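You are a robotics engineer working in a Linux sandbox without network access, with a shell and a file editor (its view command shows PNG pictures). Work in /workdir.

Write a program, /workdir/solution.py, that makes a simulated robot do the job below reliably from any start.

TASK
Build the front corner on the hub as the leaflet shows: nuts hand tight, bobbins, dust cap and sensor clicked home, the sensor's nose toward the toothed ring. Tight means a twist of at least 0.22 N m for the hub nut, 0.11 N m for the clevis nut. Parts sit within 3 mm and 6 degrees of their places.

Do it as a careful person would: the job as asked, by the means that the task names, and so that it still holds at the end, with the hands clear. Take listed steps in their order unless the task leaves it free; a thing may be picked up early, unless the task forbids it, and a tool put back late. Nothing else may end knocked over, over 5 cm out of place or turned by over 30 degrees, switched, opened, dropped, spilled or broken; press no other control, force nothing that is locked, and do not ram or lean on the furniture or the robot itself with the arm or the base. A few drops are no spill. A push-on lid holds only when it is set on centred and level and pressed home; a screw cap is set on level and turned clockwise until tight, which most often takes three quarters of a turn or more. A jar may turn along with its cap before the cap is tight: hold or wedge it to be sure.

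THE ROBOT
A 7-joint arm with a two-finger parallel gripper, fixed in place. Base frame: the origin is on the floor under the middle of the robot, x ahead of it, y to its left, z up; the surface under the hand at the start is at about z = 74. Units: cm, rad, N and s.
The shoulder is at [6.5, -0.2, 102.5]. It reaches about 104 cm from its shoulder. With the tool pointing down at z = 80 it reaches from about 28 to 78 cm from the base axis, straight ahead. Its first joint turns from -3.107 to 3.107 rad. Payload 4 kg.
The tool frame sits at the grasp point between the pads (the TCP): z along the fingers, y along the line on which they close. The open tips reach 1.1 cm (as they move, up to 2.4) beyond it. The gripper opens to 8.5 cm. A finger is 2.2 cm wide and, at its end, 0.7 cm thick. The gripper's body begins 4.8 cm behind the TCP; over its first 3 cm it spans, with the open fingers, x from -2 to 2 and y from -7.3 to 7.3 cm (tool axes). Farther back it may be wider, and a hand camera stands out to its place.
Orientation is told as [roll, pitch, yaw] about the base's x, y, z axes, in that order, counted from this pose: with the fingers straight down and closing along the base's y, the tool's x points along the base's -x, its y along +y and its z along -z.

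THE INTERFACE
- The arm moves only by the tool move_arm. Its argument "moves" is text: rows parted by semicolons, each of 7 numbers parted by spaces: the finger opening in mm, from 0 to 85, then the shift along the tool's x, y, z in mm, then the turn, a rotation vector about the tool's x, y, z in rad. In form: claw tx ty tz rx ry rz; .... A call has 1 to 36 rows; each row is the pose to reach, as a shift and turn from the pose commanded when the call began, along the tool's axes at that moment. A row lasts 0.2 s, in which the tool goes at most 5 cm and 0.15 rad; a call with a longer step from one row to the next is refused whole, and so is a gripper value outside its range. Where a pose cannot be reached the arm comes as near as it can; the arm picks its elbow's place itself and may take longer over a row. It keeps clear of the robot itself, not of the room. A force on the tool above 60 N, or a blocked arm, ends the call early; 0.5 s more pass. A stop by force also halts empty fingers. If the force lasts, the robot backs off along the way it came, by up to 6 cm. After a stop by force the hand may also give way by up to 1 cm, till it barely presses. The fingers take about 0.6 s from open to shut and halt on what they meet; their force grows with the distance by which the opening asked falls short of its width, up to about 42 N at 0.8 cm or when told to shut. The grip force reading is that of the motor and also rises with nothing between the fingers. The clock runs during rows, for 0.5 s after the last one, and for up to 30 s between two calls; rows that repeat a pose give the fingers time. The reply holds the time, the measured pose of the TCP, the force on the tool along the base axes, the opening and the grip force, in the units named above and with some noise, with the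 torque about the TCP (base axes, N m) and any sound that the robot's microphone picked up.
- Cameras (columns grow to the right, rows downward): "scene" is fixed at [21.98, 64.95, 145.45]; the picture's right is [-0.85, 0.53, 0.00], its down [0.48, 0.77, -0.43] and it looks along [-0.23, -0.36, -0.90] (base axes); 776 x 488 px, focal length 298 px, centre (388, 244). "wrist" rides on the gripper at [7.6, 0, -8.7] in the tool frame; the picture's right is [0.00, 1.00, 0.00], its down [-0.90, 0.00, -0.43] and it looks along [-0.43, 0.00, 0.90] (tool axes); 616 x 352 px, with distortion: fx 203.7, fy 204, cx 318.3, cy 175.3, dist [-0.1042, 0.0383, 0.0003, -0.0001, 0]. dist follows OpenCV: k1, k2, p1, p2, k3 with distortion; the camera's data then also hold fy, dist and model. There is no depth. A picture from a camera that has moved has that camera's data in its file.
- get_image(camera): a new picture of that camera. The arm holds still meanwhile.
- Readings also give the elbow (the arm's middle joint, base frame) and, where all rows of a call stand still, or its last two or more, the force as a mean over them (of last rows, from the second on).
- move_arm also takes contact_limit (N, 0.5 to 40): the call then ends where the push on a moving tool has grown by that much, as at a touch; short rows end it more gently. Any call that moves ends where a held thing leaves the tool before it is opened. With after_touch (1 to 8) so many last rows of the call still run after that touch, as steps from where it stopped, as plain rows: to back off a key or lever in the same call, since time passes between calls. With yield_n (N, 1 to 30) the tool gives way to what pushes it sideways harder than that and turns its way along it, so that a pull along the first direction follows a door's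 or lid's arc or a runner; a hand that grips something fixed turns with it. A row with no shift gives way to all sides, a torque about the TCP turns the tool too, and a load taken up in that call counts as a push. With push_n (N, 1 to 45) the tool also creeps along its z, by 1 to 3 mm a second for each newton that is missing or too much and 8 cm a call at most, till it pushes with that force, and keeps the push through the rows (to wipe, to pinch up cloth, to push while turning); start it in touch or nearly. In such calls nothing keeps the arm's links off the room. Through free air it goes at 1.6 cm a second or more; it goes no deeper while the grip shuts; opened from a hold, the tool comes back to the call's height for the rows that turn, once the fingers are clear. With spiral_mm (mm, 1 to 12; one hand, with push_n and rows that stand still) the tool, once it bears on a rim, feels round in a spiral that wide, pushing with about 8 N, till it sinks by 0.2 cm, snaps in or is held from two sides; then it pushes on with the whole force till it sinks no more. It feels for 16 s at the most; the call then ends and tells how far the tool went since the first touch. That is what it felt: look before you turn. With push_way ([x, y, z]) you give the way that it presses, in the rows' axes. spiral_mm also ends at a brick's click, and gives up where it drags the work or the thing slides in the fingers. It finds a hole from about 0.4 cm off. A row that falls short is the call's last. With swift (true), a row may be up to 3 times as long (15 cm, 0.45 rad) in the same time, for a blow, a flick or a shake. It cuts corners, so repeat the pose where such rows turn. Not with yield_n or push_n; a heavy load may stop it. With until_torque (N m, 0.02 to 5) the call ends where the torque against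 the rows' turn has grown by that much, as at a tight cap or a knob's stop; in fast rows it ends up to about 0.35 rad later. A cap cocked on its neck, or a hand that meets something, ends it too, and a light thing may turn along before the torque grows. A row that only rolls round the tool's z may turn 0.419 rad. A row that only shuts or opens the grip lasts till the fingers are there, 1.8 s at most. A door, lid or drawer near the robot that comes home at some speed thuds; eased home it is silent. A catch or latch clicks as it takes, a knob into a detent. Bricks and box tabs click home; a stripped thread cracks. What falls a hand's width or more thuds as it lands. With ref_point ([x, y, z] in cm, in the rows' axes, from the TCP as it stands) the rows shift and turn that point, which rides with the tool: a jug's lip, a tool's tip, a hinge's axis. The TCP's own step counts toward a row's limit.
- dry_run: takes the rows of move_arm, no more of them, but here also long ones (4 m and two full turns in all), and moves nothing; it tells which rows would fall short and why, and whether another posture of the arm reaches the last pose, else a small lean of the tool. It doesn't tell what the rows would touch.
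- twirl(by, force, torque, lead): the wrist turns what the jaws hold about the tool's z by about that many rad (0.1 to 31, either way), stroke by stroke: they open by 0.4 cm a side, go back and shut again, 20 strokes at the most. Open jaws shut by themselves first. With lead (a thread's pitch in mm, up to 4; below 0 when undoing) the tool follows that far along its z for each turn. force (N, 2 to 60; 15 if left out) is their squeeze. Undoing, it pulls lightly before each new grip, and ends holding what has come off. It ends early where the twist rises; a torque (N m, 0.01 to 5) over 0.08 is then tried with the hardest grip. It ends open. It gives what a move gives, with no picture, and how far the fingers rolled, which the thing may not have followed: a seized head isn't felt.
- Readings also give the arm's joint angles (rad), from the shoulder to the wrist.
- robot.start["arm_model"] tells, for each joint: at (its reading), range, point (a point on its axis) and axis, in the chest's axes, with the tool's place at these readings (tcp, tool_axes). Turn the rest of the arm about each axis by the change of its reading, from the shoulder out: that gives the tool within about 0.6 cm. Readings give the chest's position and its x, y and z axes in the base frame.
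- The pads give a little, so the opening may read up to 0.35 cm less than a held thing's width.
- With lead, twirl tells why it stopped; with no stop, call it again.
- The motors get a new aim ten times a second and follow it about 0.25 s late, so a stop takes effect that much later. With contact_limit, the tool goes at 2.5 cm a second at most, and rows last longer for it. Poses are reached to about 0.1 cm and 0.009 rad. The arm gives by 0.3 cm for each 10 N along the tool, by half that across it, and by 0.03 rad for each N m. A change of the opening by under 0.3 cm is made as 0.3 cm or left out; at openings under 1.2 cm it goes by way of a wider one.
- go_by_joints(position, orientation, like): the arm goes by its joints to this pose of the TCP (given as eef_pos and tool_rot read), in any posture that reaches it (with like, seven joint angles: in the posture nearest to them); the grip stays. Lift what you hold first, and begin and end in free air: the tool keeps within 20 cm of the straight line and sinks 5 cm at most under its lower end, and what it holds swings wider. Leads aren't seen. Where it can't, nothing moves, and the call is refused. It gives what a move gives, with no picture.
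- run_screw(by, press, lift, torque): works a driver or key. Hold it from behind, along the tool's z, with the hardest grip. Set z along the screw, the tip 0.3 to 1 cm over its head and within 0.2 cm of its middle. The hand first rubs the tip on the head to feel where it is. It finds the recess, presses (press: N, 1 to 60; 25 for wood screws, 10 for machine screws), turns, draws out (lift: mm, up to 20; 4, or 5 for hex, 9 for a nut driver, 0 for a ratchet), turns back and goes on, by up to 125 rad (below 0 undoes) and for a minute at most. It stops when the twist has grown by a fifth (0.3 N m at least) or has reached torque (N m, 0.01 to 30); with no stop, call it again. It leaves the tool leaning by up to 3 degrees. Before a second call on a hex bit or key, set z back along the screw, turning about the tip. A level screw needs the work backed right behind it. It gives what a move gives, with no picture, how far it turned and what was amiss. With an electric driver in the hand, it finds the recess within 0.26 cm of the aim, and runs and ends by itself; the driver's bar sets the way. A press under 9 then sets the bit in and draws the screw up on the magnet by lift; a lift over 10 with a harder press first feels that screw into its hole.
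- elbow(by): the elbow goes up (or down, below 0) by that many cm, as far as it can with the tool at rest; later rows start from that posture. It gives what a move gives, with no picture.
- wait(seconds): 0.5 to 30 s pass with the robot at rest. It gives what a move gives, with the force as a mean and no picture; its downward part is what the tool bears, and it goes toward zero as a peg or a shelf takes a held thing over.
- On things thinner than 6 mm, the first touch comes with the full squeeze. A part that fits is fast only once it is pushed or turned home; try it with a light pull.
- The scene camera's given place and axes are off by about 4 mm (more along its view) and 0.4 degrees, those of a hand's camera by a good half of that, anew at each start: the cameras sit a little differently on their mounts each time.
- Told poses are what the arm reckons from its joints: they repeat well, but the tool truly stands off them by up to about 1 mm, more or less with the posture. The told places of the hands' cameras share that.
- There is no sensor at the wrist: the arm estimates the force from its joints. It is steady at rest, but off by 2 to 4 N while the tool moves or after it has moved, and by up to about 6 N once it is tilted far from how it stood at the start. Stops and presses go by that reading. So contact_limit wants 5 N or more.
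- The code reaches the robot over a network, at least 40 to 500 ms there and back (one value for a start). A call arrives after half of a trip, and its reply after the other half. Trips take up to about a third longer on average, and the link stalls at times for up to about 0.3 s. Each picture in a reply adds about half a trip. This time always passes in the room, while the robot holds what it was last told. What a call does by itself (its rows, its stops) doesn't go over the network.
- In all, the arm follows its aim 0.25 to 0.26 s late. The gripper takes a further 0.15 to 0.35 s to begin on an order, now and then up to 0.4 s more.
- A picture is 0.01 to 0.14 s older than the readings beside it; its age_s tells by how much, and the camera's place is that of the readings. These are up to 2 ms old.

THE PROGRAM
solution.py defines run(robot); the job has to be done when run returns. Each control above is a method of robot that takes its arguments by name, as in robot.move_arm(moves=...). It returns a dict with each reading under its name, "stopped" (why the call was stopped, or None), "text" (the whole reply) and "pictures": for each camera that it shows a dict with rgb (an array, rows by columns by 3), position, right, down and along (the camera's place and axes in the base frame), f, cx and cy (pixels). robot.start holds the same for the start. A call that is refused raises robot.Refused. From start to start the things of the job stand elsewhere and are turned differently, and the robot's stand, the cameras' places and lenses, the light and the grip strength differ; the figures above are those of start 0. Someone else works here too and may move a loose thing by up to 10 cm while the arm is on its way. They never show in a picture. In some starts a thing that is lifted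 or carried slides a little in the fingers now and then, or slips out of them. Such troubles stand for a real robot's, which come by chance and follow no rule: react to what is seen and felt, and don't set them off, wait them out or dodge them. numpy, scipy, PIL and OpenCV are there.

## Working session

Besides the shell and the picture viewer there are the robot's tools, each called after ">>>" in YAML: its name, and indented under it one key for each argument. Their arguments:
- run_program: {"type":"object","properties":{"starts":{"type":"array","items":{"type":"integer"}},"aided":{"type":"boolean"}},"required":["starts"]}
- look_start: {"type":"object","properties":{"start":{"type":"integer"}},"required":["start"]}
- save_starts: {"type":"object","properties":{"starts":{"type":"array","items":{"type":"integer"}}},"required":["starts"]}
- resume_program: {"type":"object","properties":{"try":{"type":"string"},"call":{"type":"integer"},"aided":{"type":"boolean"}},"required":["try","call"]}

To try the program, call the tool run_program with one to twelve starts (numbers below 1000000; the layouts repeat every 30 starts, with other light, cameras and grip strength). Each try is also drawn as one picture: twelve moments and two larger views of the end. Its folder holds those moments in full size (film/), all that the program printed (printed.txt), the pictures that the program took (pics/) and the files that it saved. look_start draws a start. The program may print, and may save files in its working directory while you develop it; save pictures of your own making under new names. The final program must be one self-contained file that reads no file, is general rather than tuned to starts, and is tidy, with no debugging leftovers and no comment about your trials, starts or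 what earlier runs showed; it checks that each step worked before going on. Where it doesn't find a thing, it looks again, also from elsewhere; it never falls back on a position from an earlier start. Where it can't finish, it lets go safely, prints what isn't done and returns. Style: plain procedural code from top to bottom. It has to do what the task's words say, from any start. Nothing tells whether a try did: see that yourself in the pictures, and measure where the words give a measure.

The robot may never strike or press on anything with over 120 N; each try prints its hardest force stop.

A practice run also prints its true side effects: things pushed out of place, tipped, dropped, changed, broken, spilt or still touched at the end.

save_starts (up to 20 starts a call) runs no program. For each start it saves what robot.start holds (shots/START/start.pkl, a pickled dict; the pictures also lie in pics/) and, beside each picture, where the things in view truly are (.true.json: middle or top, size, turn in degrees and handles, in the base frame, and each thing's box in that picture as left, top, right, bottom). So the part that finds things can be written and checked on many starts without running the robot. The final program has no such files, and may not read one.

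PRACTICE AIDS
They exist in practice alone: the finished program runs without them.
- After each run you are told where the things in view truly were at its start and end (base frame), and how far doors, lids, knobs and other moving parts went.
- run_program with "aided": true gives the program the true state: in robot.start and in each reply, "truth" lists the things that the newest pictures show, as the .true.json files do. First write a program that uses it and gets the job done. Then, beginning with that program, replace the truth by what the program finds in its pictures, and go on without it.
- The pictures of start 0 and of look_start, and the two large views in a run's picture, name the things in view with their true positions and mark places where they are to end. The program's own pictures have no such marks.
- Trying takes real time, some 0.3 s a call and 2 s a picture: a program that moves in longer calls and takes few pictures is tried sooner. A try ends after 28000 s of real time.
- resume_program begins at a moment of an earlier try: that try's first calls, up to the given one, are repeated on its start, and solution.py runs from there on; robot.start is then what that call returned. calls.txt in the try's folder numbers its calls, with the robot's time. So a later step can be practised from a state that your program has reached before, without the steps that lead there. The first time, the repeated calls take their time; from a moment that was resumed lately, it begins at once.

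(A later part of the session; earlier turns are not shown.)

```bash
cd /workdir; python3 - <<'E'
import json,collections
for s in (14,20,3,19):
    T={}
    for c in ('scene','wrist'):
        j=json.load(open(f'shots/{s}/pics/000_{c}.true.json'))
        for t in j['things']:
            T[(t['name'],tuple(t['centre']))]=t
    print(s)
    for t in T.values(): print('  ',t)
E
```

```text
14
   {'name': 'floating brake disc', 'centre': [22.8, 58.3, 75.8], 'size': [18.0, 18.0, 0.5], 'yaw': -37.0, 'tilt': 0, 'foot_top_z': [75.6, 76.1], 'box': [434, -28, 562, 109]}
   {'name': 'seal ring', 'centre': [18.9, 40.6, 74.4], 'size': [5.0, 5.0, 0.8], 'yaw': -43.0, 'tilt': 0, 'foot_top_z': [74.0, 74.8], 'box': [372, 6, 405, 43]}
   {'name': 'wheel bearing', 'centre': [21.0, 30.6, 74.6], 'size': [5.5, 5.5, 1.3], 'yaw': 127.0, 'tilt': 0, 'foot_top_z': [74.0, 75.3], 'box': [311, 18, 345, 56]}
   {'name': 'bearing spacer', 'centre': [57.2, 24.0, 74.7], 'size': [3.9, 3.9, 1.4], 'yaw': 55.0, 'tilt': 0, 'foot_top_z': [74.0, 75.4], 'box': [288, 208, 305, 225]}
   {'name': 'front upright', 'centre': [79.3, 10.9, 76.9], 'size': [21.9, 7.2, 5.9], 'yaw': -44.0, 'tilt': 0, 'foot_top_z': [74.0, 79.9], 'box': [231, 254, 288, 303]}
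   {'name': 'wheel bearing', 'centre': [34.3, 46.3, 74.6], 'size': [5.5, 5.5, 1.3], 'yaw': 124.0, 'tilt': 0, 'foot_top_z': [74.0, 75.3], 'box': [392, 103, 423, 133]}
   {'name': 'toothed speed ring', 'centre': [42.6, 13.7, 74.5], 'size': [5.6, 5.6, 1.0], 'yaw': -84.0, 'tilt': 0, 'foot_top_z': [74.0, 75.0], 'box': [231, 145, 258, 172]}
   {'name': 'camber shim', 'centre': [64.8, 12.7, 75.3], 'size': [3.0, 6.6, 0.3], 'yaw': 30.0, 'tilt': 0, 'foot_top_z': [75.2, 75.5], 'box': [245, 233, 267, 251]}
   {'name': 'ball joint clevis', 'centre': [77.4, -4.4, 74.6], 'size': [6.0, 6.6, 1.2], 'yaw': -119.0, 'tilt': 0, 'foot_top_z': [74.0, 75.2]}
   {'name': 'hub nut', 'centre': [50.3, 4.2, 74.6], 'size': [4.1, 4.7, 1.2], 'yaw': -59.0, 'tilt': 0, 'foot_top_z': [74.0, 75.2], 'box': [198, 181, 220, 200]}
   {'name': 'dust cap', 'centre': [50.8, 15.6, 74.7], 'size': [3.2, 3.2, 1.4], 'yaw': 133.0, 'tilt': 0, 'foot_top_z': [74.0, 75.4], 'box': [250, 185, 266, 200]}
   {'name': 'speed sensor', 'centre': [56.6, 10.5, 76.3], 'size': [2.2, 1.6, 3.6], 'yaw': -65.0, 'tilt': 0, 'foot_top_z': [74.5, 78.1]}
   {'name': 'clevis nut', 'centre': [69.1, 1.9, 74.5], 'size': [1.4, 1.6, 1.1], 'yaw': -84.0, 'tilt': 0, 'foot_top_z': [74.0, 75.1]}
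   {'name': 'clevis nut', 'centre': [58.9, -4.3, 74.5], 'size': [1.4, 1.6, 1.1], 'yaw': -6.0, 'tilt': 0, 'foot_top_z': [74.0, 75.1], 'box': [180, 216, 189, 223]}
   {'name': 'sensor rest', 'centre': [56.7, 10.2, 74.8], 'size': [4.3, 4.3, 1.7], 'yaw': -65.0, 'tilt': 0, 'foot_top_z': [74.0, 75.7], 'box': [225, 203, 252, 219]}
   {'name': 'leaflet', 'centre': [68.9, 47.5, 87.3], 'size': [42.0, 19.3, 26.5], 'yaw': -49.0, 'tilt': 0, 'foot_top_z': [74.0, 100.5], 'box': [304, 181, 636, 401]}
20
   {'name': 'floating brake disc', 'centre': [15.4, 63.0, 75.8], 'size': [18.0, 18.0, 0.5], 'yaw': -44.0, 'tilt': 0, 'foot_top_z': [75.6, 76.1], 'box': [460, -42, 608, 49]}
   {'name': 'seal ring', 'centre': [10.6, 40.8, 74.4], 'size': [5.0, 5.0, 0.8], 'yaw': -24.0, 'tilt': 0, 'foot_top_z': [74.0, 74.8]}
   {'name': 'wheel bearing', 'centre': [18.0, 35.6, 74.6], 'size': [5.5, 5.5, 1.3], 'yaw': -50.0, 'tilt': 0, 'foot_top_z': [74.0, 75.3], 'box': [327, -20, 362, 22]}
   {'name': 'bearing spacer', 'centre': [29.5, 52.3, 74.7], 'size': [3.9, 3.9, 1.4], 'yaw': 95.0, 'tilt': 0, 'foot_top_z': [74.0, 75.4], 'box': [416, 67, 442, 90]}
   {'name': 'front upright', 'centre': [63.6, 22.8, 76.9], 'size': [21.9, 7.2, 5.9], 'yaw': 159.0, 'tilt': 0, 'foot_top_z': [74.0, 79.9], 'box': [258, 191, 302, 269]}
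   {'name': 'wheel bearing', 'centre': [28.2, 31.2, 74.6], 'size': [5.5, 5.5, 1.3], 'yaw': 178.0, 'tilt': 0, 'foot_top_z': [74.0, 75.3], 'box': [302, 51, 333, 85]}
   {'name': 'toothed speed ring', 'centre': [32.4, 19.9, 74.5], 'size': [5.6, 5.6, 1.0], 'yaw': -29.0, 'tilt': 0, 'foot_top_z': [74.0, 75.0], 'box': [242, 77, 273, 109]}
   {'name': 'camber shim', 'centre': [62.2, 6.7, 75.3], 'size': [3.0, 6.6, 0.3], 'yaw': 34.0, 'tilt': 0, 'foot_top_z': [75.2, 75.5], 'box': [208, 211, 227, 227]}
   {'name': 'ball joint clevis', 'centre': [50.4, 5.1, 74.6], 'size': [6.0, 6.6, 1.2], 'yaw': -58.0, 'tilt': 0, 'foot_top_z': [74.0, 75.2], 'box': [185, 166, 218, 195]}
   {'name': 'hub nut', 'centre': [41.0, 11.8, 74.6], 'size': [4.1, 4.7, 1.2], 'yaw': 140.0, 'tilt': 0, 'foot_top_z': [74.0, 75.2], 'box': [214, 125, 236, 149]}
   {'name': 'dust cap', 'centre': [42.4, 19.0, 74.7], 'size': [3.2, 3.2, 1.4], 'yaw': -65.0, 'tilt': 0, 'foot_top_z': [74.0, 75.4], 'box': [251, 135, 268, 152]}
   {'name': 'speed sensor', 'centre': [54.7, 14.4, 76.3], 'size': [2.2, 1.6, 3.6], 'yaw': -55.0, 'tilt': 0, 'foot_top_z': [74.5, 78.1], 'box': [237, 194, 248, 206]}
   {'name': 'clevis nut', 'centre': [58.1, -2.7, 74.5], 'size': [1.4, 1.6, 1.1], 'yaw': -49.0, 'tilt': 0, 'foot_top_z': [74.0, 75.1], 'box': [178, 201, 187, 209]}
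   {'name': 'clevis nut', 'centre': [61.9, 0.1, 74.5], 'size': [1.4, 1.6, 1.1], 'yaw': 25.0, 'tilt': 0, 'foot_top_z': [74.0, 75.1], 'box': [193, 214, 201, 222]}
   {'name': 'sensor rest', 'centre': [54.9, 14.1, 74.8], 'size': [4.3, 4.3, 1.7], 'yaw': -55.0, 'tilt': 0, 'foot_top_z': [74.0, 75.7], 'box': [232, 183, 258, 208]}
   {'name': 'leaflet', 'centre': [67.8, 52.0, 87.3], 'size': [42.0, 19.3, 26.5], 'yaw': -34.0, 'tilt': 0, 'foot_top_z': [74.0, 100.5], 'box': [321, 155, 666, 406]}
3
   {'name': 'floating brake disc', 'centre': [16.5, 63.0, 75.8], 'size': [18.0, 18.0, 0.5], 'yaw': -52.0, 'tilt': 0, 'foot_top_z': [75.6, 76.1], 'box': [475, -45, 618, 56]}
   {'name': 'seal ring', 'centre': [10.1, 42.6, 74.4], 'size': [5.0, 5.0, 0.8], 'yaw': -31.0, 'tilt': 0, 'foot_top_z': [74.0, 74.8]}
   {'name': 'wheel bearing', 'centre': [27.7, 51.8, 74.6], 'size': [5.5, 5.5, 1.3], 'yaw': -127.0, 'tilt': 0, 'foot_top_z': [74.0, 75.3], 'box': [431, 51, 461, 82]}
   {'name': 'bearing spacer', 'centre': [18.8, 35.2, 74.7], 'size': [3.9, 3.9, 1.4], 'yaw': -57.0, 'tilt': 0, 'foot_top_z': [74.0, 75.4], 'box': [359, -1, 382, 26]}
   {'name': 'front upright', 'centre': [72.8, 16.4, 76.9], 'size': [21.9, 7.2, 5.9], 'yaw': -2.0, 'tilt': 0, 'foot_top_z': [74.0, 79.9], 'box': [272, 209, 300, 272]}
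   {'name': 'wheel bearing', 'centre': [24.4, 28.5, 74.6], 'size': [5.5, 5.5, 1.3], 'yaw': -171.0, 'tilt': 0, 'foot_top_z': [74.0, 75.3], 'box': [319, 30, 348, 62]}
   {'name': 'toothed speed ring', 'centre': [36.3, 15.1, 74.5], 'size': [5.6, 5.6, 1.0], 'yaw': -28.0, 'tilt': 0, 'foot_top_z': [74.0, 75.0], 'box': [257, 95, 283, 122]}
   {'name': 'camber shim', 'centre': [49.8, 5.1, 75.3], 'size': [3.0, 6.6, 0.3], 'yaw': 75.0, 'tilt': 0, 'foot_top_z': [75.2, 75.5], 'box': [227, 154, 242, 181]}
   {'name': 'ball joint clevis', 'centre': [58.8, -7.2, 74.6], 'size': [6.0, 6.6, 1.2], 'yaw': -141.0, 'tilt': 0, 'foot_top_z': [74.0, 75.2], 'box': [180, 182, 209, 208]}
   {'name': 'hub nut', 'centre': [51.4, 17.4, 74.6], 'size': [4.1, 4.7, 1.2], 'yaw': -39.0, 'tilt': 0, 'foot_top_z': [74.0, 75.2], 'box': [276, 163, 294, 182]}
   {'name': 'dust cap', 'centre': [31.1, 23.0, 74.7], 'size': [3.2, 3.2, 1.4], 'yaw': -44.0, 'tilt': 0, 'foot_top_z': [74.0, 75.4], 'box': [298, 74, 314, 91]}
   {'name': 'speed sensor', 'centre': [57.0, 27.3, 76.3], 'size': [2.2, 1.6, 3.6], 'yaw': -55.0, 'tilt': 0, 'foot_top_z': [74.5, 78.1], 'box': [321, 193, 331, 202]}
   {'name': 'clevis nut', 'centre': [59.0, 6.9, 74.5], 'size': [1.4, 1.6, 1.1], 'yaw': -63.0, 'tilt': 0, 'foot_top_z': [74.0, 75.1], 'box': [244, 195, 252, 202]}
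   {'name': 'clevis nut', 'centre': [64.8, 0.3, 74.5], 'size': [1.4, 1.6, 1.1], 'yaw': -23.0, 'tilt': 0, 'foot_top_z': [74.0, 75.1]}
   {'name': 'sensor rest', 'centre': [57.2, 27.0, 74.8], 'size': [4.3, 4.3, 1.7], 'yaw': -55.0, 'tilt': 0, 'foot_top_z': [74.0, 75.7], 'box': [313, 181, 337, 205]}
   {'name': 'shim rest', 'centre': [49.8, 5.1, 74.6], 'size': [3.6, 4.0, 1.2], 'yaw': -15.0, 'tilt': 0, 'foot_top_z': [74.0, 75.2], 'box': [226, 157, 244, 175]}
19
   {'name': 'floating brake disc', 'centre': [17.9, 71.8, 75.8], 'size': [18.0, 18.0, 0.5], 'yaw': -41.0, 'tilt': 0, 'foot_top_z': [75.6, 76.1], 'box': [584, -94, 788, 31]}
   {'name': 'seal ring', 'centre': [17.1, 48.5, 74.4], 'size': [5.0, 5.0, 0.8], 'yaw': -73.0, 'tilt': 0, 'foot_top_z': [74.0, 74.8], 'box': [483, -26, 514, -9]}
   {'name': 'wheel bearing', 'centre': [28.0, 60.5, 74.6], 'size': [5.5, 5.5, 1.3], 'yaw': 11.0, 'tilt': 0, 'foot_top_z': [74.0, 75.3], 'box': [518, 23, 559, 60]}
   {'name': 'bearing spacer', 'centre': [22.3, 39.1, 74.7], 'size': [3.9, 3.9, 1.4], 'yaw': 26.0, 'tilt': 0, 'foot_top_z': [74.0, 75.4], 'box': [428, -6, 453, 21]}
   {'name': 'front upright', 'centre': [60.8, 26.9, 76.9], 'size': [21.9, 7.2, 5.9], 'yaw': -49.0, 'tilt': 0, 'foot_top_z': [74.0, 79.9], 'box': [330, 150, 408, 214]}
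   {'name': 'wheel bearing', 'centre': [27.4, 31.5, 74.6], 'size': [5.5, 5.5, 1.3], 'yaw': -173.0, 'tilt': 0, 'foot_top_z': [74.0, 75.3], 'box': [383, 21, 414, 54]}
   {'name': 'toothed speed ring', 'centre': [34.7, 26.3, 74.5], 'size': [5.6, 5.6, 1.0], 'yaw': -41.0, 'tilt': 0, 'foot_top_z': [74.0, 75.0], 'box': [356, 61, 384, 90]}
   {'name': 'camber shim', 'centre': [60.5, 12.6, 75.3], 'size': [3.0, 6.6, 0.3], 'yaw': 50.0, 'tilt': 0, 'foot_top_z': [75.2, 75.5], 'box': [296, 172, 320, 195]}
   {'name': 'ball joint clevis', 'centre': [71.1, 32.9, 74.6], 'size': [6.0, 6.6, 1.2], 'yaw': 175.0, 'tilt': 0, 'foot_top_z': [74.0, 75.2], 'box': [368, 205, 392, 225]}
   {'name': 'hub nut', 'centre': [42.2, 17.0, 74.6], 'size': [4.1, 4.7, 1.2], 'yaw': -55.0, 'tilt': 0, 'foot_top_z': [74.0, 75.2], 'box': [315, 100, 336, 121]}
   {'name': 'dust cap', 'centre': [44.0, 25.7, 74.7], 'size': [3.2, 3.2, 1.4], 'yaw': -20.0, 'tilt': 0, 'foot_top_z': [74.0, 75.4], 'box': [356, 112, 371, 127]}
   {'name': 'speed sensor', 'centre': [51.3, 20.1, 76.3], 'size': [2.2, 1.6, 3.6], 'yaw': -45.0, 'tilt': 0, 'foot_top_z': [74.5, 78.1], 'box': [335, 147, 344, 158]}
   {'name': 'clevis nut', 'centre': [47.7, 9.2, 74.5], 'size': [1.4, 1.6, 1.1], 'yaw': 177.0, 'tilt': 0, 'foot_top_z': [74.0, 75.1], 'box': [290, 131, 296, 138]}
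   {'name': 'clevis nut', 'centre': [63.0, 6.9, 74.5], 'size': [1.4, 1.6, 1.1], 'yaw': -46.0, 'tilt': 0, 'foot_top_z': [74.0, 75.1], 'box': [284, 188, 291, 194]}
   {'name': 'sensor rest', 'centre': [51.5, 19.9, 74.8], 'size': [4.3, 4.3, 1.7], 'yaw': -45.0, 'tilt': 0, 'foot_top_z': [74.0, 75.7], 'box': [325, 138, 350, 163]}
   {'name': 'shim rest', 'centre': [60.5, 12.6, 74.6], 'size': [3.6, 4.0, 1.2], 'yaw': -40.0, 'tilt': 0, 'foot_top_z': [74.0, 75.2], 'box': [298, 173, 318, 193]}
```

View /workdir/view/m3.png

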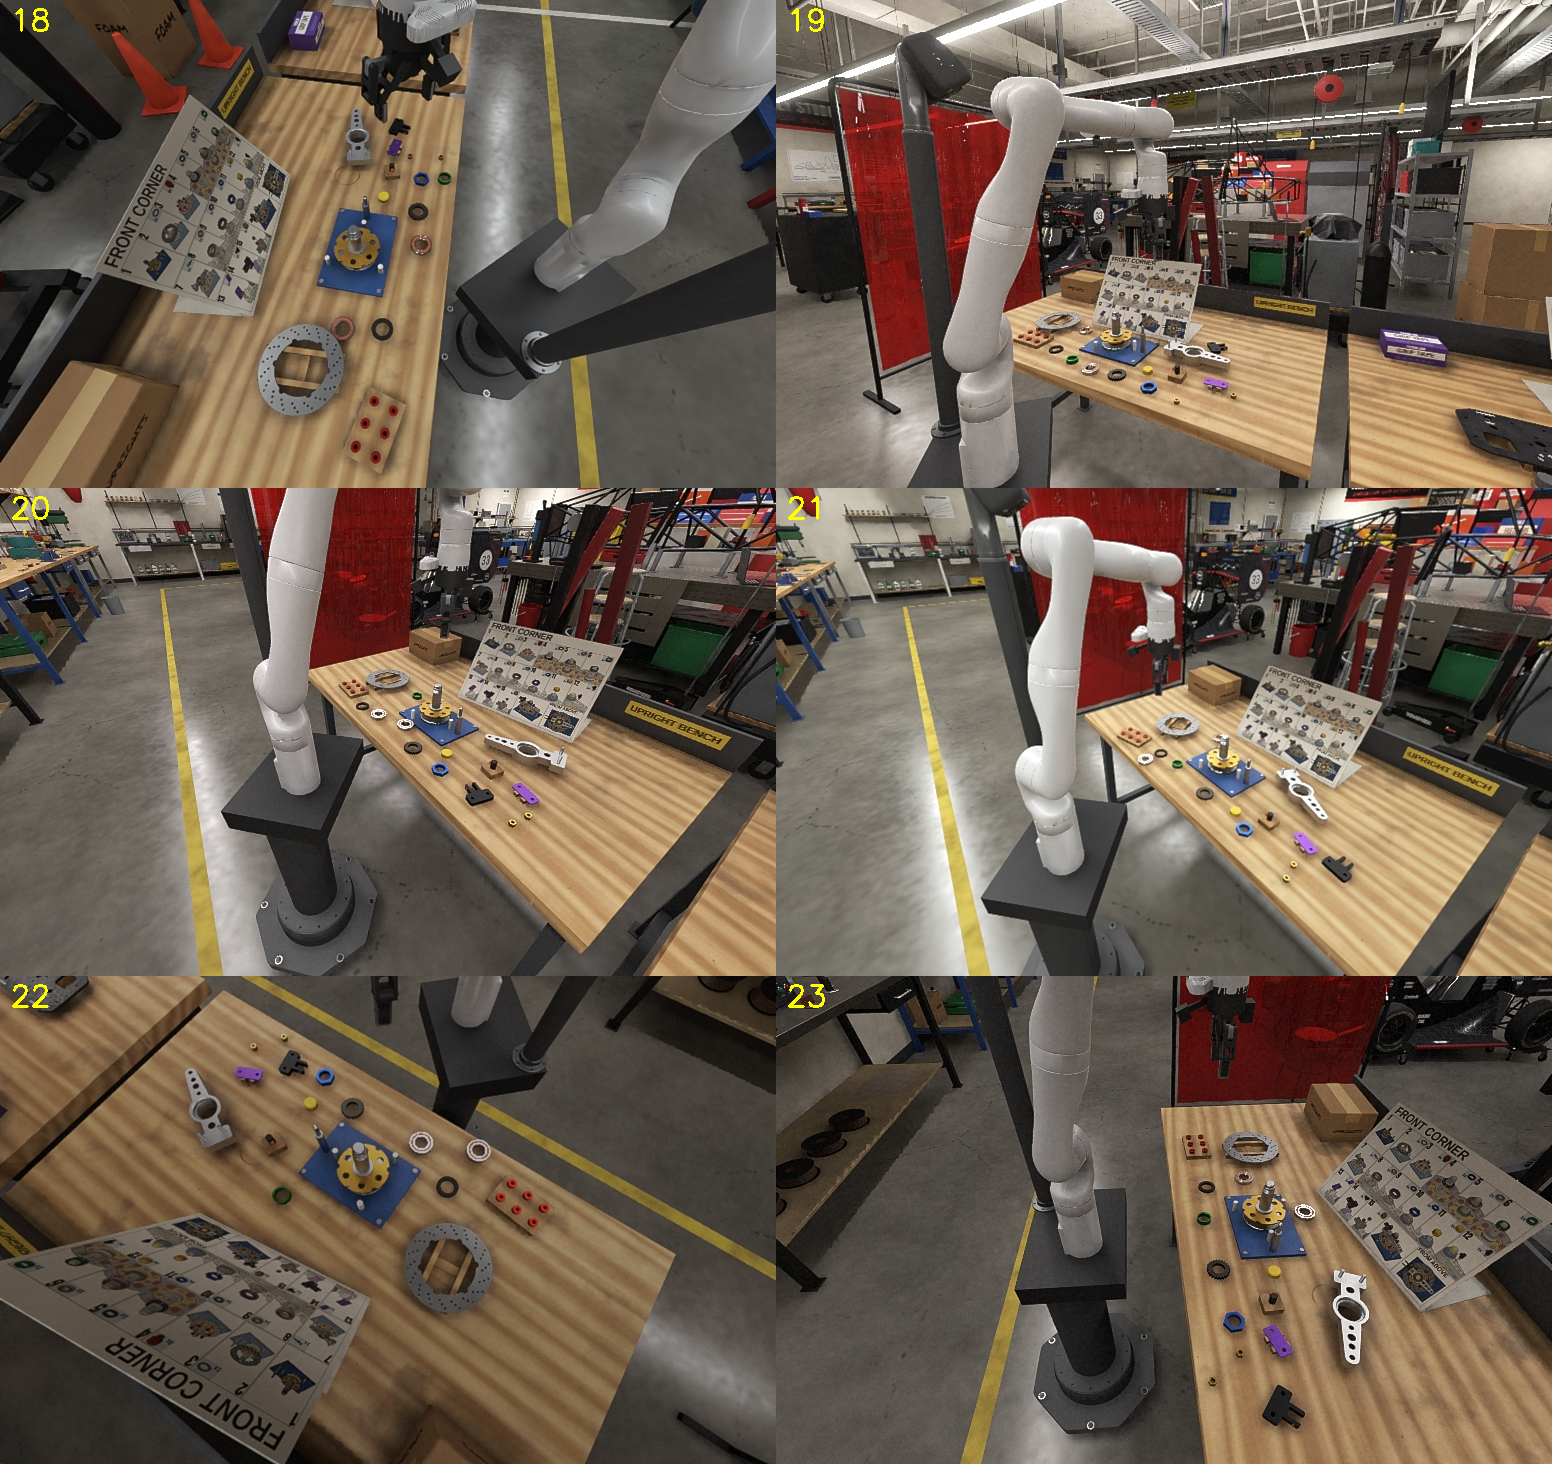

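```bash
cd /workdir; mkdir -p dev; cat > dev/base0.py <<'E'
import numpy as np, cv2, time, pickle
from scipy.spatial.transform import Rotation as Rot
DOWN = np.diag([-1.0, 1.0, -1.0])
S = {}
def rz(a): return Rot.from_euler('z', a).as_matrix()
def note(r):
    S['r'] = r
    S['p'] = np.array(r['eef_pos']) * 10
    S['R'] = Rot.from_euler('xyz', r['tool_rot']).as_matrix() @ DOWN
    return r
def go(robot, p, R, claw=85, step=45, **kw):
    p = np.array(p, float)
    for _ in range(4):
        d = S['R'].T @ (p - S['p']); w = Rot.from_matrix(S['R'].T @ R).as_rotvec()
        n = int(max(np.linalg.norm(d) / step, np.linalg.norm(w) / 0.14)) + 1
        m = min(n, 34)
        rows = [np.r_[claw, d * k / n, w * k / n] for k in range(1, m + 1)]
        rows += [rows[-1]]
        note(robot.move_arm(moves=';'.join(' '.join('%.4f' % v for v in r) for r in rows), **kw))
        if m == n or S['r']['stopped']: break
    return S['r']
CAM_P = np.array([76., 0, -87.])
CAM_R = np.array([[0, 1, 0], [-0.9026, 0, -0.4305], [-0.4305, 0, 0.9026]]).T
def cam_pose(eye, along, right):
    along = np.array(along, float); along /= np.linalg.norm(along)
    right = np.array(right, float); right -= along * (right @ along); right /= np.linalg.norm(right)
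    Rc = np.c_[right, np.cross(along, right), along]
    R = Rc @ CAM_R.T
    return np.array(eye) - R @ CAM_P, R
E
cat > dev/e1.py <<'E'
def run(robot):
    note(robot.start)
    print([a for a in dir(robot) if not a.startswith('_')])
    c = np.array([689., 475, 740]); a = np.radians(-49)
    u = np.array([np.cos(a), np.sin(a), 0]); n = np.array([np.sin(a), -np.cos(a), 0])
    t = np.radians(62)
    up = -n * np.cos(t) + np.array([0, 0, np.sin(t)]); N = n * np.sin(t) + np.array([0, 0, np.cos(t)])
    o = c + 96 * n
    r = go(robot, *cam_pose(o + up * 150 + N * 280, -N, u))
    print(r['text'], r.keys(), r['pictures'].keys())
    r = robot.get_image(camera='wrist'); print(r['text'], r.keys())
    for h, xs in ((230, (-140, -70, 0, 70, 140)), (140, (140, 70, 0, -70, -140)), (75, (-140, -70, 0, 70, 140))):
        for x in xs:
            Nn = N if h > 100 else N * np.cos(.35) + up * np.sin(.35)
            r = go(robot, *cam_pose(o + up * (h-20) + u * x + Nn * 155, -Nn, u))
            print(h, x, r['stopped'], r['eef_pos'], r['wrist_force'], r['clock'])
            robot.get_image(camera='wrist')
E
cat dev/base0.py dev/e1.py > solution.py
```

```text
(no output)
```

>>> run_program:
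  starts: [14]
  aided: true

```text
start 14: the program ran to its end; ended at 41 s after 32 calls; force stops 0; side effects: none; picture: runs/004_start14/film.png
truly, at the start (base frame, cm): floating brake disc middle [22.8, 58.3, 75.8], turned -37.0 degrees; seal ring middle [18.9, 40.6, 74.4], turned -43.0 degrees; wheel bearing middle [21.0, 30.6, 74.6], turned 127.0 degrees; bearing spacer middle [57.2, 24.0, 74.7], turned 55.0 degrees; front upright middle [79.3, 10.9, 76.9], turned -44.0 degrees; wheel bearing middle [34.3, 46.3, 74.6], turned 124.0 degrees; toothed speed ring middle [42.6, 13.7, 74.5], turned -84.0 degrees; camber shim middle [64.8, 12.7, 75.3], turned 30.0 degrees; ball joint clevis middle [77.4, -4.4, 74.6], turned -119.0 degrees; hub nut middle [50.3, 4.2, 74.6], turned -59.0 degrees; dust cap middle [50.8, 15.6, 74.7], turned 133.0 degrees; speed sensor middle [56.6, 10.5, 76.3], turned -65.0 degrees; clevis nut middle [69.1, 1.9, 74.5], turned -84.0 degrees; clevis nut middle [58.9, -4.3, 74.5], turned -6.0 degrees; sensor rest middle [56.7, 10.2, 74.8], turned -65.0 degrees; leaflet middle [68.9, 47.5, 87.3], turned -49.0 degrees
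truly, at the end (base frame, cm): floating brake disc middle [22.8, 58.3, 75.8], turned -37.0 degrees; seal ring middle [18.9, 40.6, 74.4], turned -43.0 degrees; wheel bearing middle [21.0, 30.6, 74.6], turned 127.0 degrees; bearing spacer middle [57.2, 24.0, 74.7], turned 55.0 degrees; front upright middle [79.3, 10.9, 76.9], turned -44.0 degrees; wheel bearing middle [34.3, 46.3, 74.6], turned 124.0 degrees; toothed speed ring middle [42.6, 13.7, 74.5], turned -84.0 degrees; camber shim middle [64.8, 12.7, 75.3], turned 30.0 degrees; ball joint clevis middle [77.4, -4.4, 74.6], turned -119.0 degrees; speed sensor middle [56.6, 10.5, 76.3], turned -65.0 degrees; clevis nut middle [69.1, 1.9, 74.5], turned -84.0 degrees; clevis nut middle [58.9, -4.3, 74.5], turned -6.0 degrees; shim rest middle [64.8, 12.8, 74.6], turned -60.0 degrees; leaflet middle [68.9, 47.5, 87.3], turned -49.0 degrees; sensor rest middle [56.7, 10.2, 74.8], turned -65.0 degrees
['Refused', 'start']
clock: 7.1
eef_pos: [54.62, 35.07, 92.35]
tool_rot: [-0.058, 1.527, -2.482]
wrist_force: [-0.3, -2.5, 1.9]
ft_torque: [-0.01, 0.07, -0.18]
width: 8.52
grip_force: 0.0
joint angles: [-0.291, 1.698, -1.251, 2.306, 0.3, -1.335, 1.428]
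elbow: [45.79, -12.91, 97.68]
joints allow a turn about the tool's z of: [5.061, -5.061]
chest position: [0.01, -0.0, 102.49]
chest axes: [[1.0, 0.0, 0.0], [0.0, 1.0, 0.0], [0.0, 0.0, 1.0]] dict_keys(['stopped', 'text', 'clock', 'eef_pos', 'tool_rot', 'wrist_force', 'ft_torque', 'width', 'grip_force', 'joint angles', 'elbow', "joints allow a turn about the tool's z of", 'chest position', 'chest axes', 'truth', 'pictures']) dict_keys([])
taken dict_keys(['stopped', 'text', 'taken', 'truth', 'pictures'])
230 -140 None [55.85, 54.8, 91.88] [-0.4, -2.2, 1.2] 9.9
230 -70 None [60.49, 49.5, 91.84] [-0.7, -2.1, 1.6] 12.8
230 0 None [65.1, 44.05, 91.91] [-0.6, -1.9, 2.4] 14.9
230 70 None [69.67, 38.97, 91.86] [-1.1, -1.4, 2.3] 16.9
230 140 None [74.27, 33.58, 91.87] [-1.1, -1.5, 2.9] 19.1
140 140 None [71.12, 30.74, 83.87] [-0.4, -2.1, 2.4] 22.1
140 70 None [66.5, 36.17, 83.91] [0.0, -1.6, 1.6] 24.1
140 0 stopped in row 2: the arm was blocked (hand on something outside); the commanded pose is now the measured one [66.53, 36.02, 84.07] [-1.0, -2.0, 1.9] 25.9
140 -70 stopped in row 3: the arm was blocked (hand on something outside); the commanded pose is now the measured one [67.1, 35.37, 84.49] [-1.3, -0.8, 2.8] 27.8
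140 -140 stopped in row 2: the arm was blocked (hand on something outside); the commanded pose is now the measured one [67.65, 34.49, 84.74] [-0.4, -1.5, 1.0] 29.7
75 -140 stopped in row 3: the arm was blocked; the commanded pose is now the measured one [67.74, 34.01, 84.51] [-1.3, -1.2, 2.7] 31.7
75 -70 stopped in row 2: the arm was blocked; the commanded pose is now the measured one [67.6, 33.92, 84.29] [-0.3, -1.9, 3.4] 33.5
75 0 stopped in row 2: the arm was blocked (hand on something outside); the commanded pose is now the measured one [67.14, 33.71, 83.52] [-0.7, -1.4, 1.6] 35.4
75 70 None [64.19, 34.22, 79.9] [-0.5, -1.4, 2.0] 37.7
75 140 None [68.8, 28.89, 80.05] [0.3, -0.8, 0.8] 40.0
```

```bash
cd /workdir; ls runs/004_start14 runs/004_start14/pics runs/004_start14/film; head -c 1500 runs/004_start14/calls.txt
```

```text
runs/004_start14:
calls.txt
film
film.png
pics
printed.txt
solution.py

runs/004_start14/film:
00_0s.png
01_7s.png
02_7s.png
03_13s.png
04_19s.png
05_24s.png
06_24s.png
07_30s.png
08_35s.png
09_40s.png
10_40s.png
11_41s.png

runs/004_start14/pics:
000_scene.json
000_scene.png
000_wrist.json
000_wrist.png
003_wrist.json
003_wrist.png
005_wrist.json
005_wrist.png
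008_wrist.json
008_wrist.png
010_wrist.json
010_wrist.png
012_wrist.json
012_wrist.png
015_wrist.json
015_wrist.png
017_wrist.json
017_wrist.png
020_wrist.json
020_wrist.png
022_wrist.json
022_wrist.png
024_wrist.json
024_wrist.png
027_wrist.json
027_wrist.png
029_wrist.json
029_wrist.png
031_wrist.json
031_wrist.png
034_wrist.json
034_wrist.png
036_wrist.json
036_wrist.png
038_wrist.json
038_wrist.png
1 7.1 s move_arm
2 7.5 s get_image
3 9.9 s move_arm
4 10.3 s get_image
5 12.8 s move_arm
6 13.2 s get_image
7 14.9 s move_arm
8 15.3 s get_image
9 16.9 s move_arm
10 17.3 s get_image
11 19.1 s move_arm
12 19.4 s get_image
13 22.1 s move_arm
14 22.4 s get_image
15 24.1 s move_arm
16 24.5 s get_image
17 25.9 s move_arm
18 26.3 s get_image
19 27.8 s move_arm
20 28.2 s get_image
21 29.7 s move_arm
22 30.2 s get_image
23 31.7 s move_arm
24 32.1 s get_image
25 33.5 s move_arm
26 33.9 s get_image
27 35.4 s move_arm
28 35.8 s get_image
29 37.7 s move_arm
30 38.1 s get_image
31 40.0 s move_arm
32 40.5 s get_image
```

View /workdir/runs/004_start14/film.png

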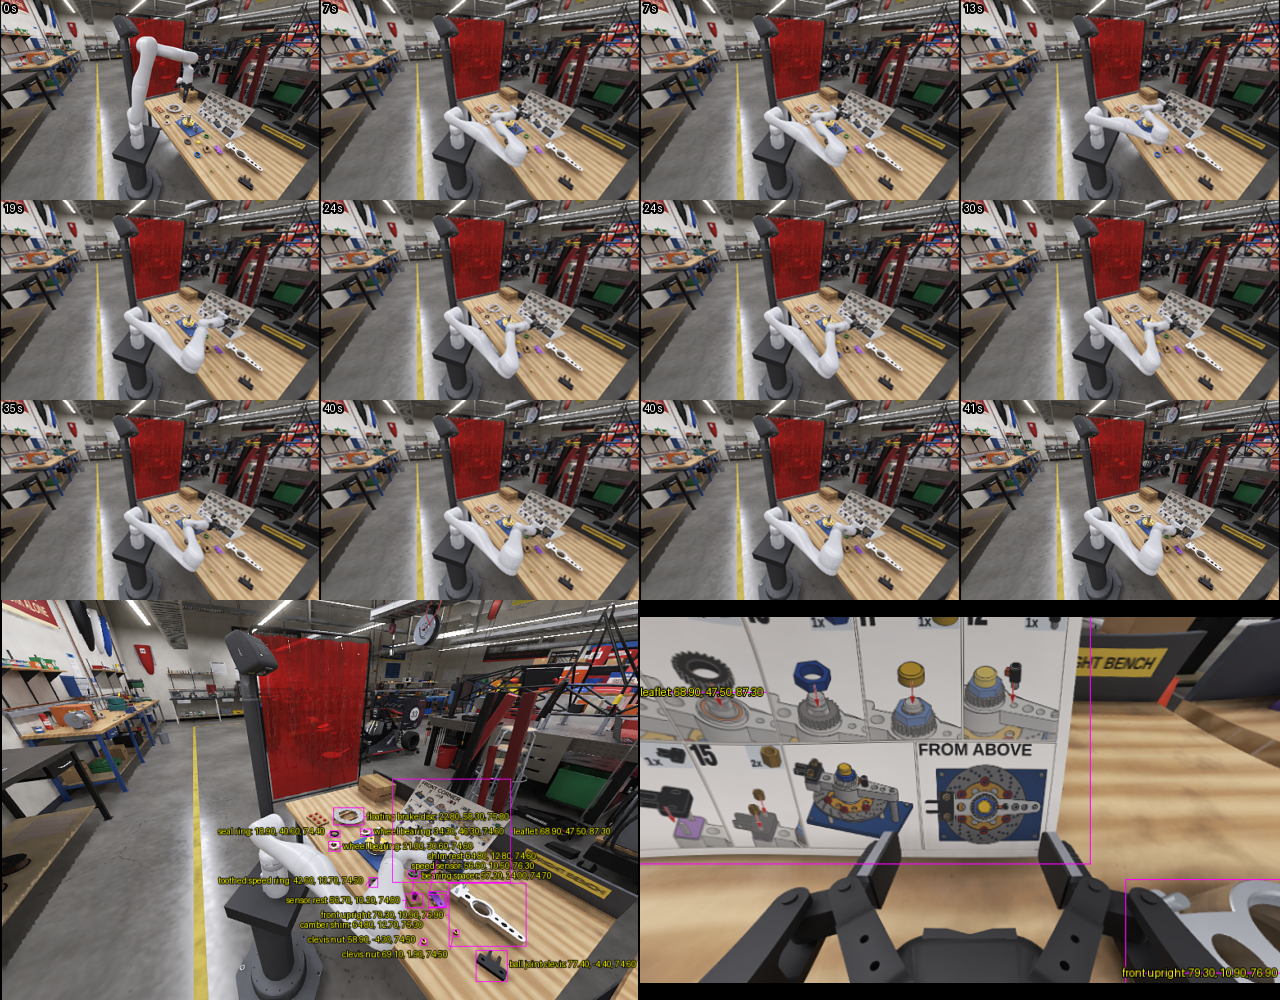

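```bash
cd /workdir; cat > dev/tile.py <<'E'
import sys, cv2, numpy as np
# tile.py out scale cols x0 y0 x1 y1 files...
out=sys.argv[1]; sc=float(sys.argv[2]); cols=int(sys.argv[3]); x0,y0,x1,y1=map(int,sys.argv[4:8])
ims=[]
for f in sys.argv[8:]:
    im=cv2.imread(f)[y0:y1,x0:x1]
    im=cv2.resize(im,None,fx=sc,fy=sc,interpolation=cv2.INTER_CUBIC if sc>=1 else cv2.INTER_AREA)
    cv2.putText(im,f.split('/')[-1][:-4],(3,14),0,.45,(0,255,255),1)
    ims.append(im)
h=max(i.shape[0] for i in ims); w=max(i.shape[1] for i in ims)
ims=[cv2.copyMakeBorder(i,0,h-i.shape[0],0,w-i.shape[1],cv2.BORDER_CONSTANT) for i in ims]
while len(ims)%cols: ims.append(ims[0]*0)
cv2.imwrite(out,np.vstack([np.hstack(ims[i:i+cols]) for i in range(0,len(ims),cols)]))
E
P=runs/004_start14/pics; python3 dev/tile.py view/a.jpg 3 1 90 0 560 260 $P/005_wrist.png $P/012_wrist.png;  python3 dev/tile.py view/b.jpg 3.4 1 0 0 440 250 $P/038_wrist.png $P/036_wrist.png; python3 dev/tile.py view/c.jpg 3.5 1 130 20 510 300 $P/003_wrist.png
```

```text
(no output)
```

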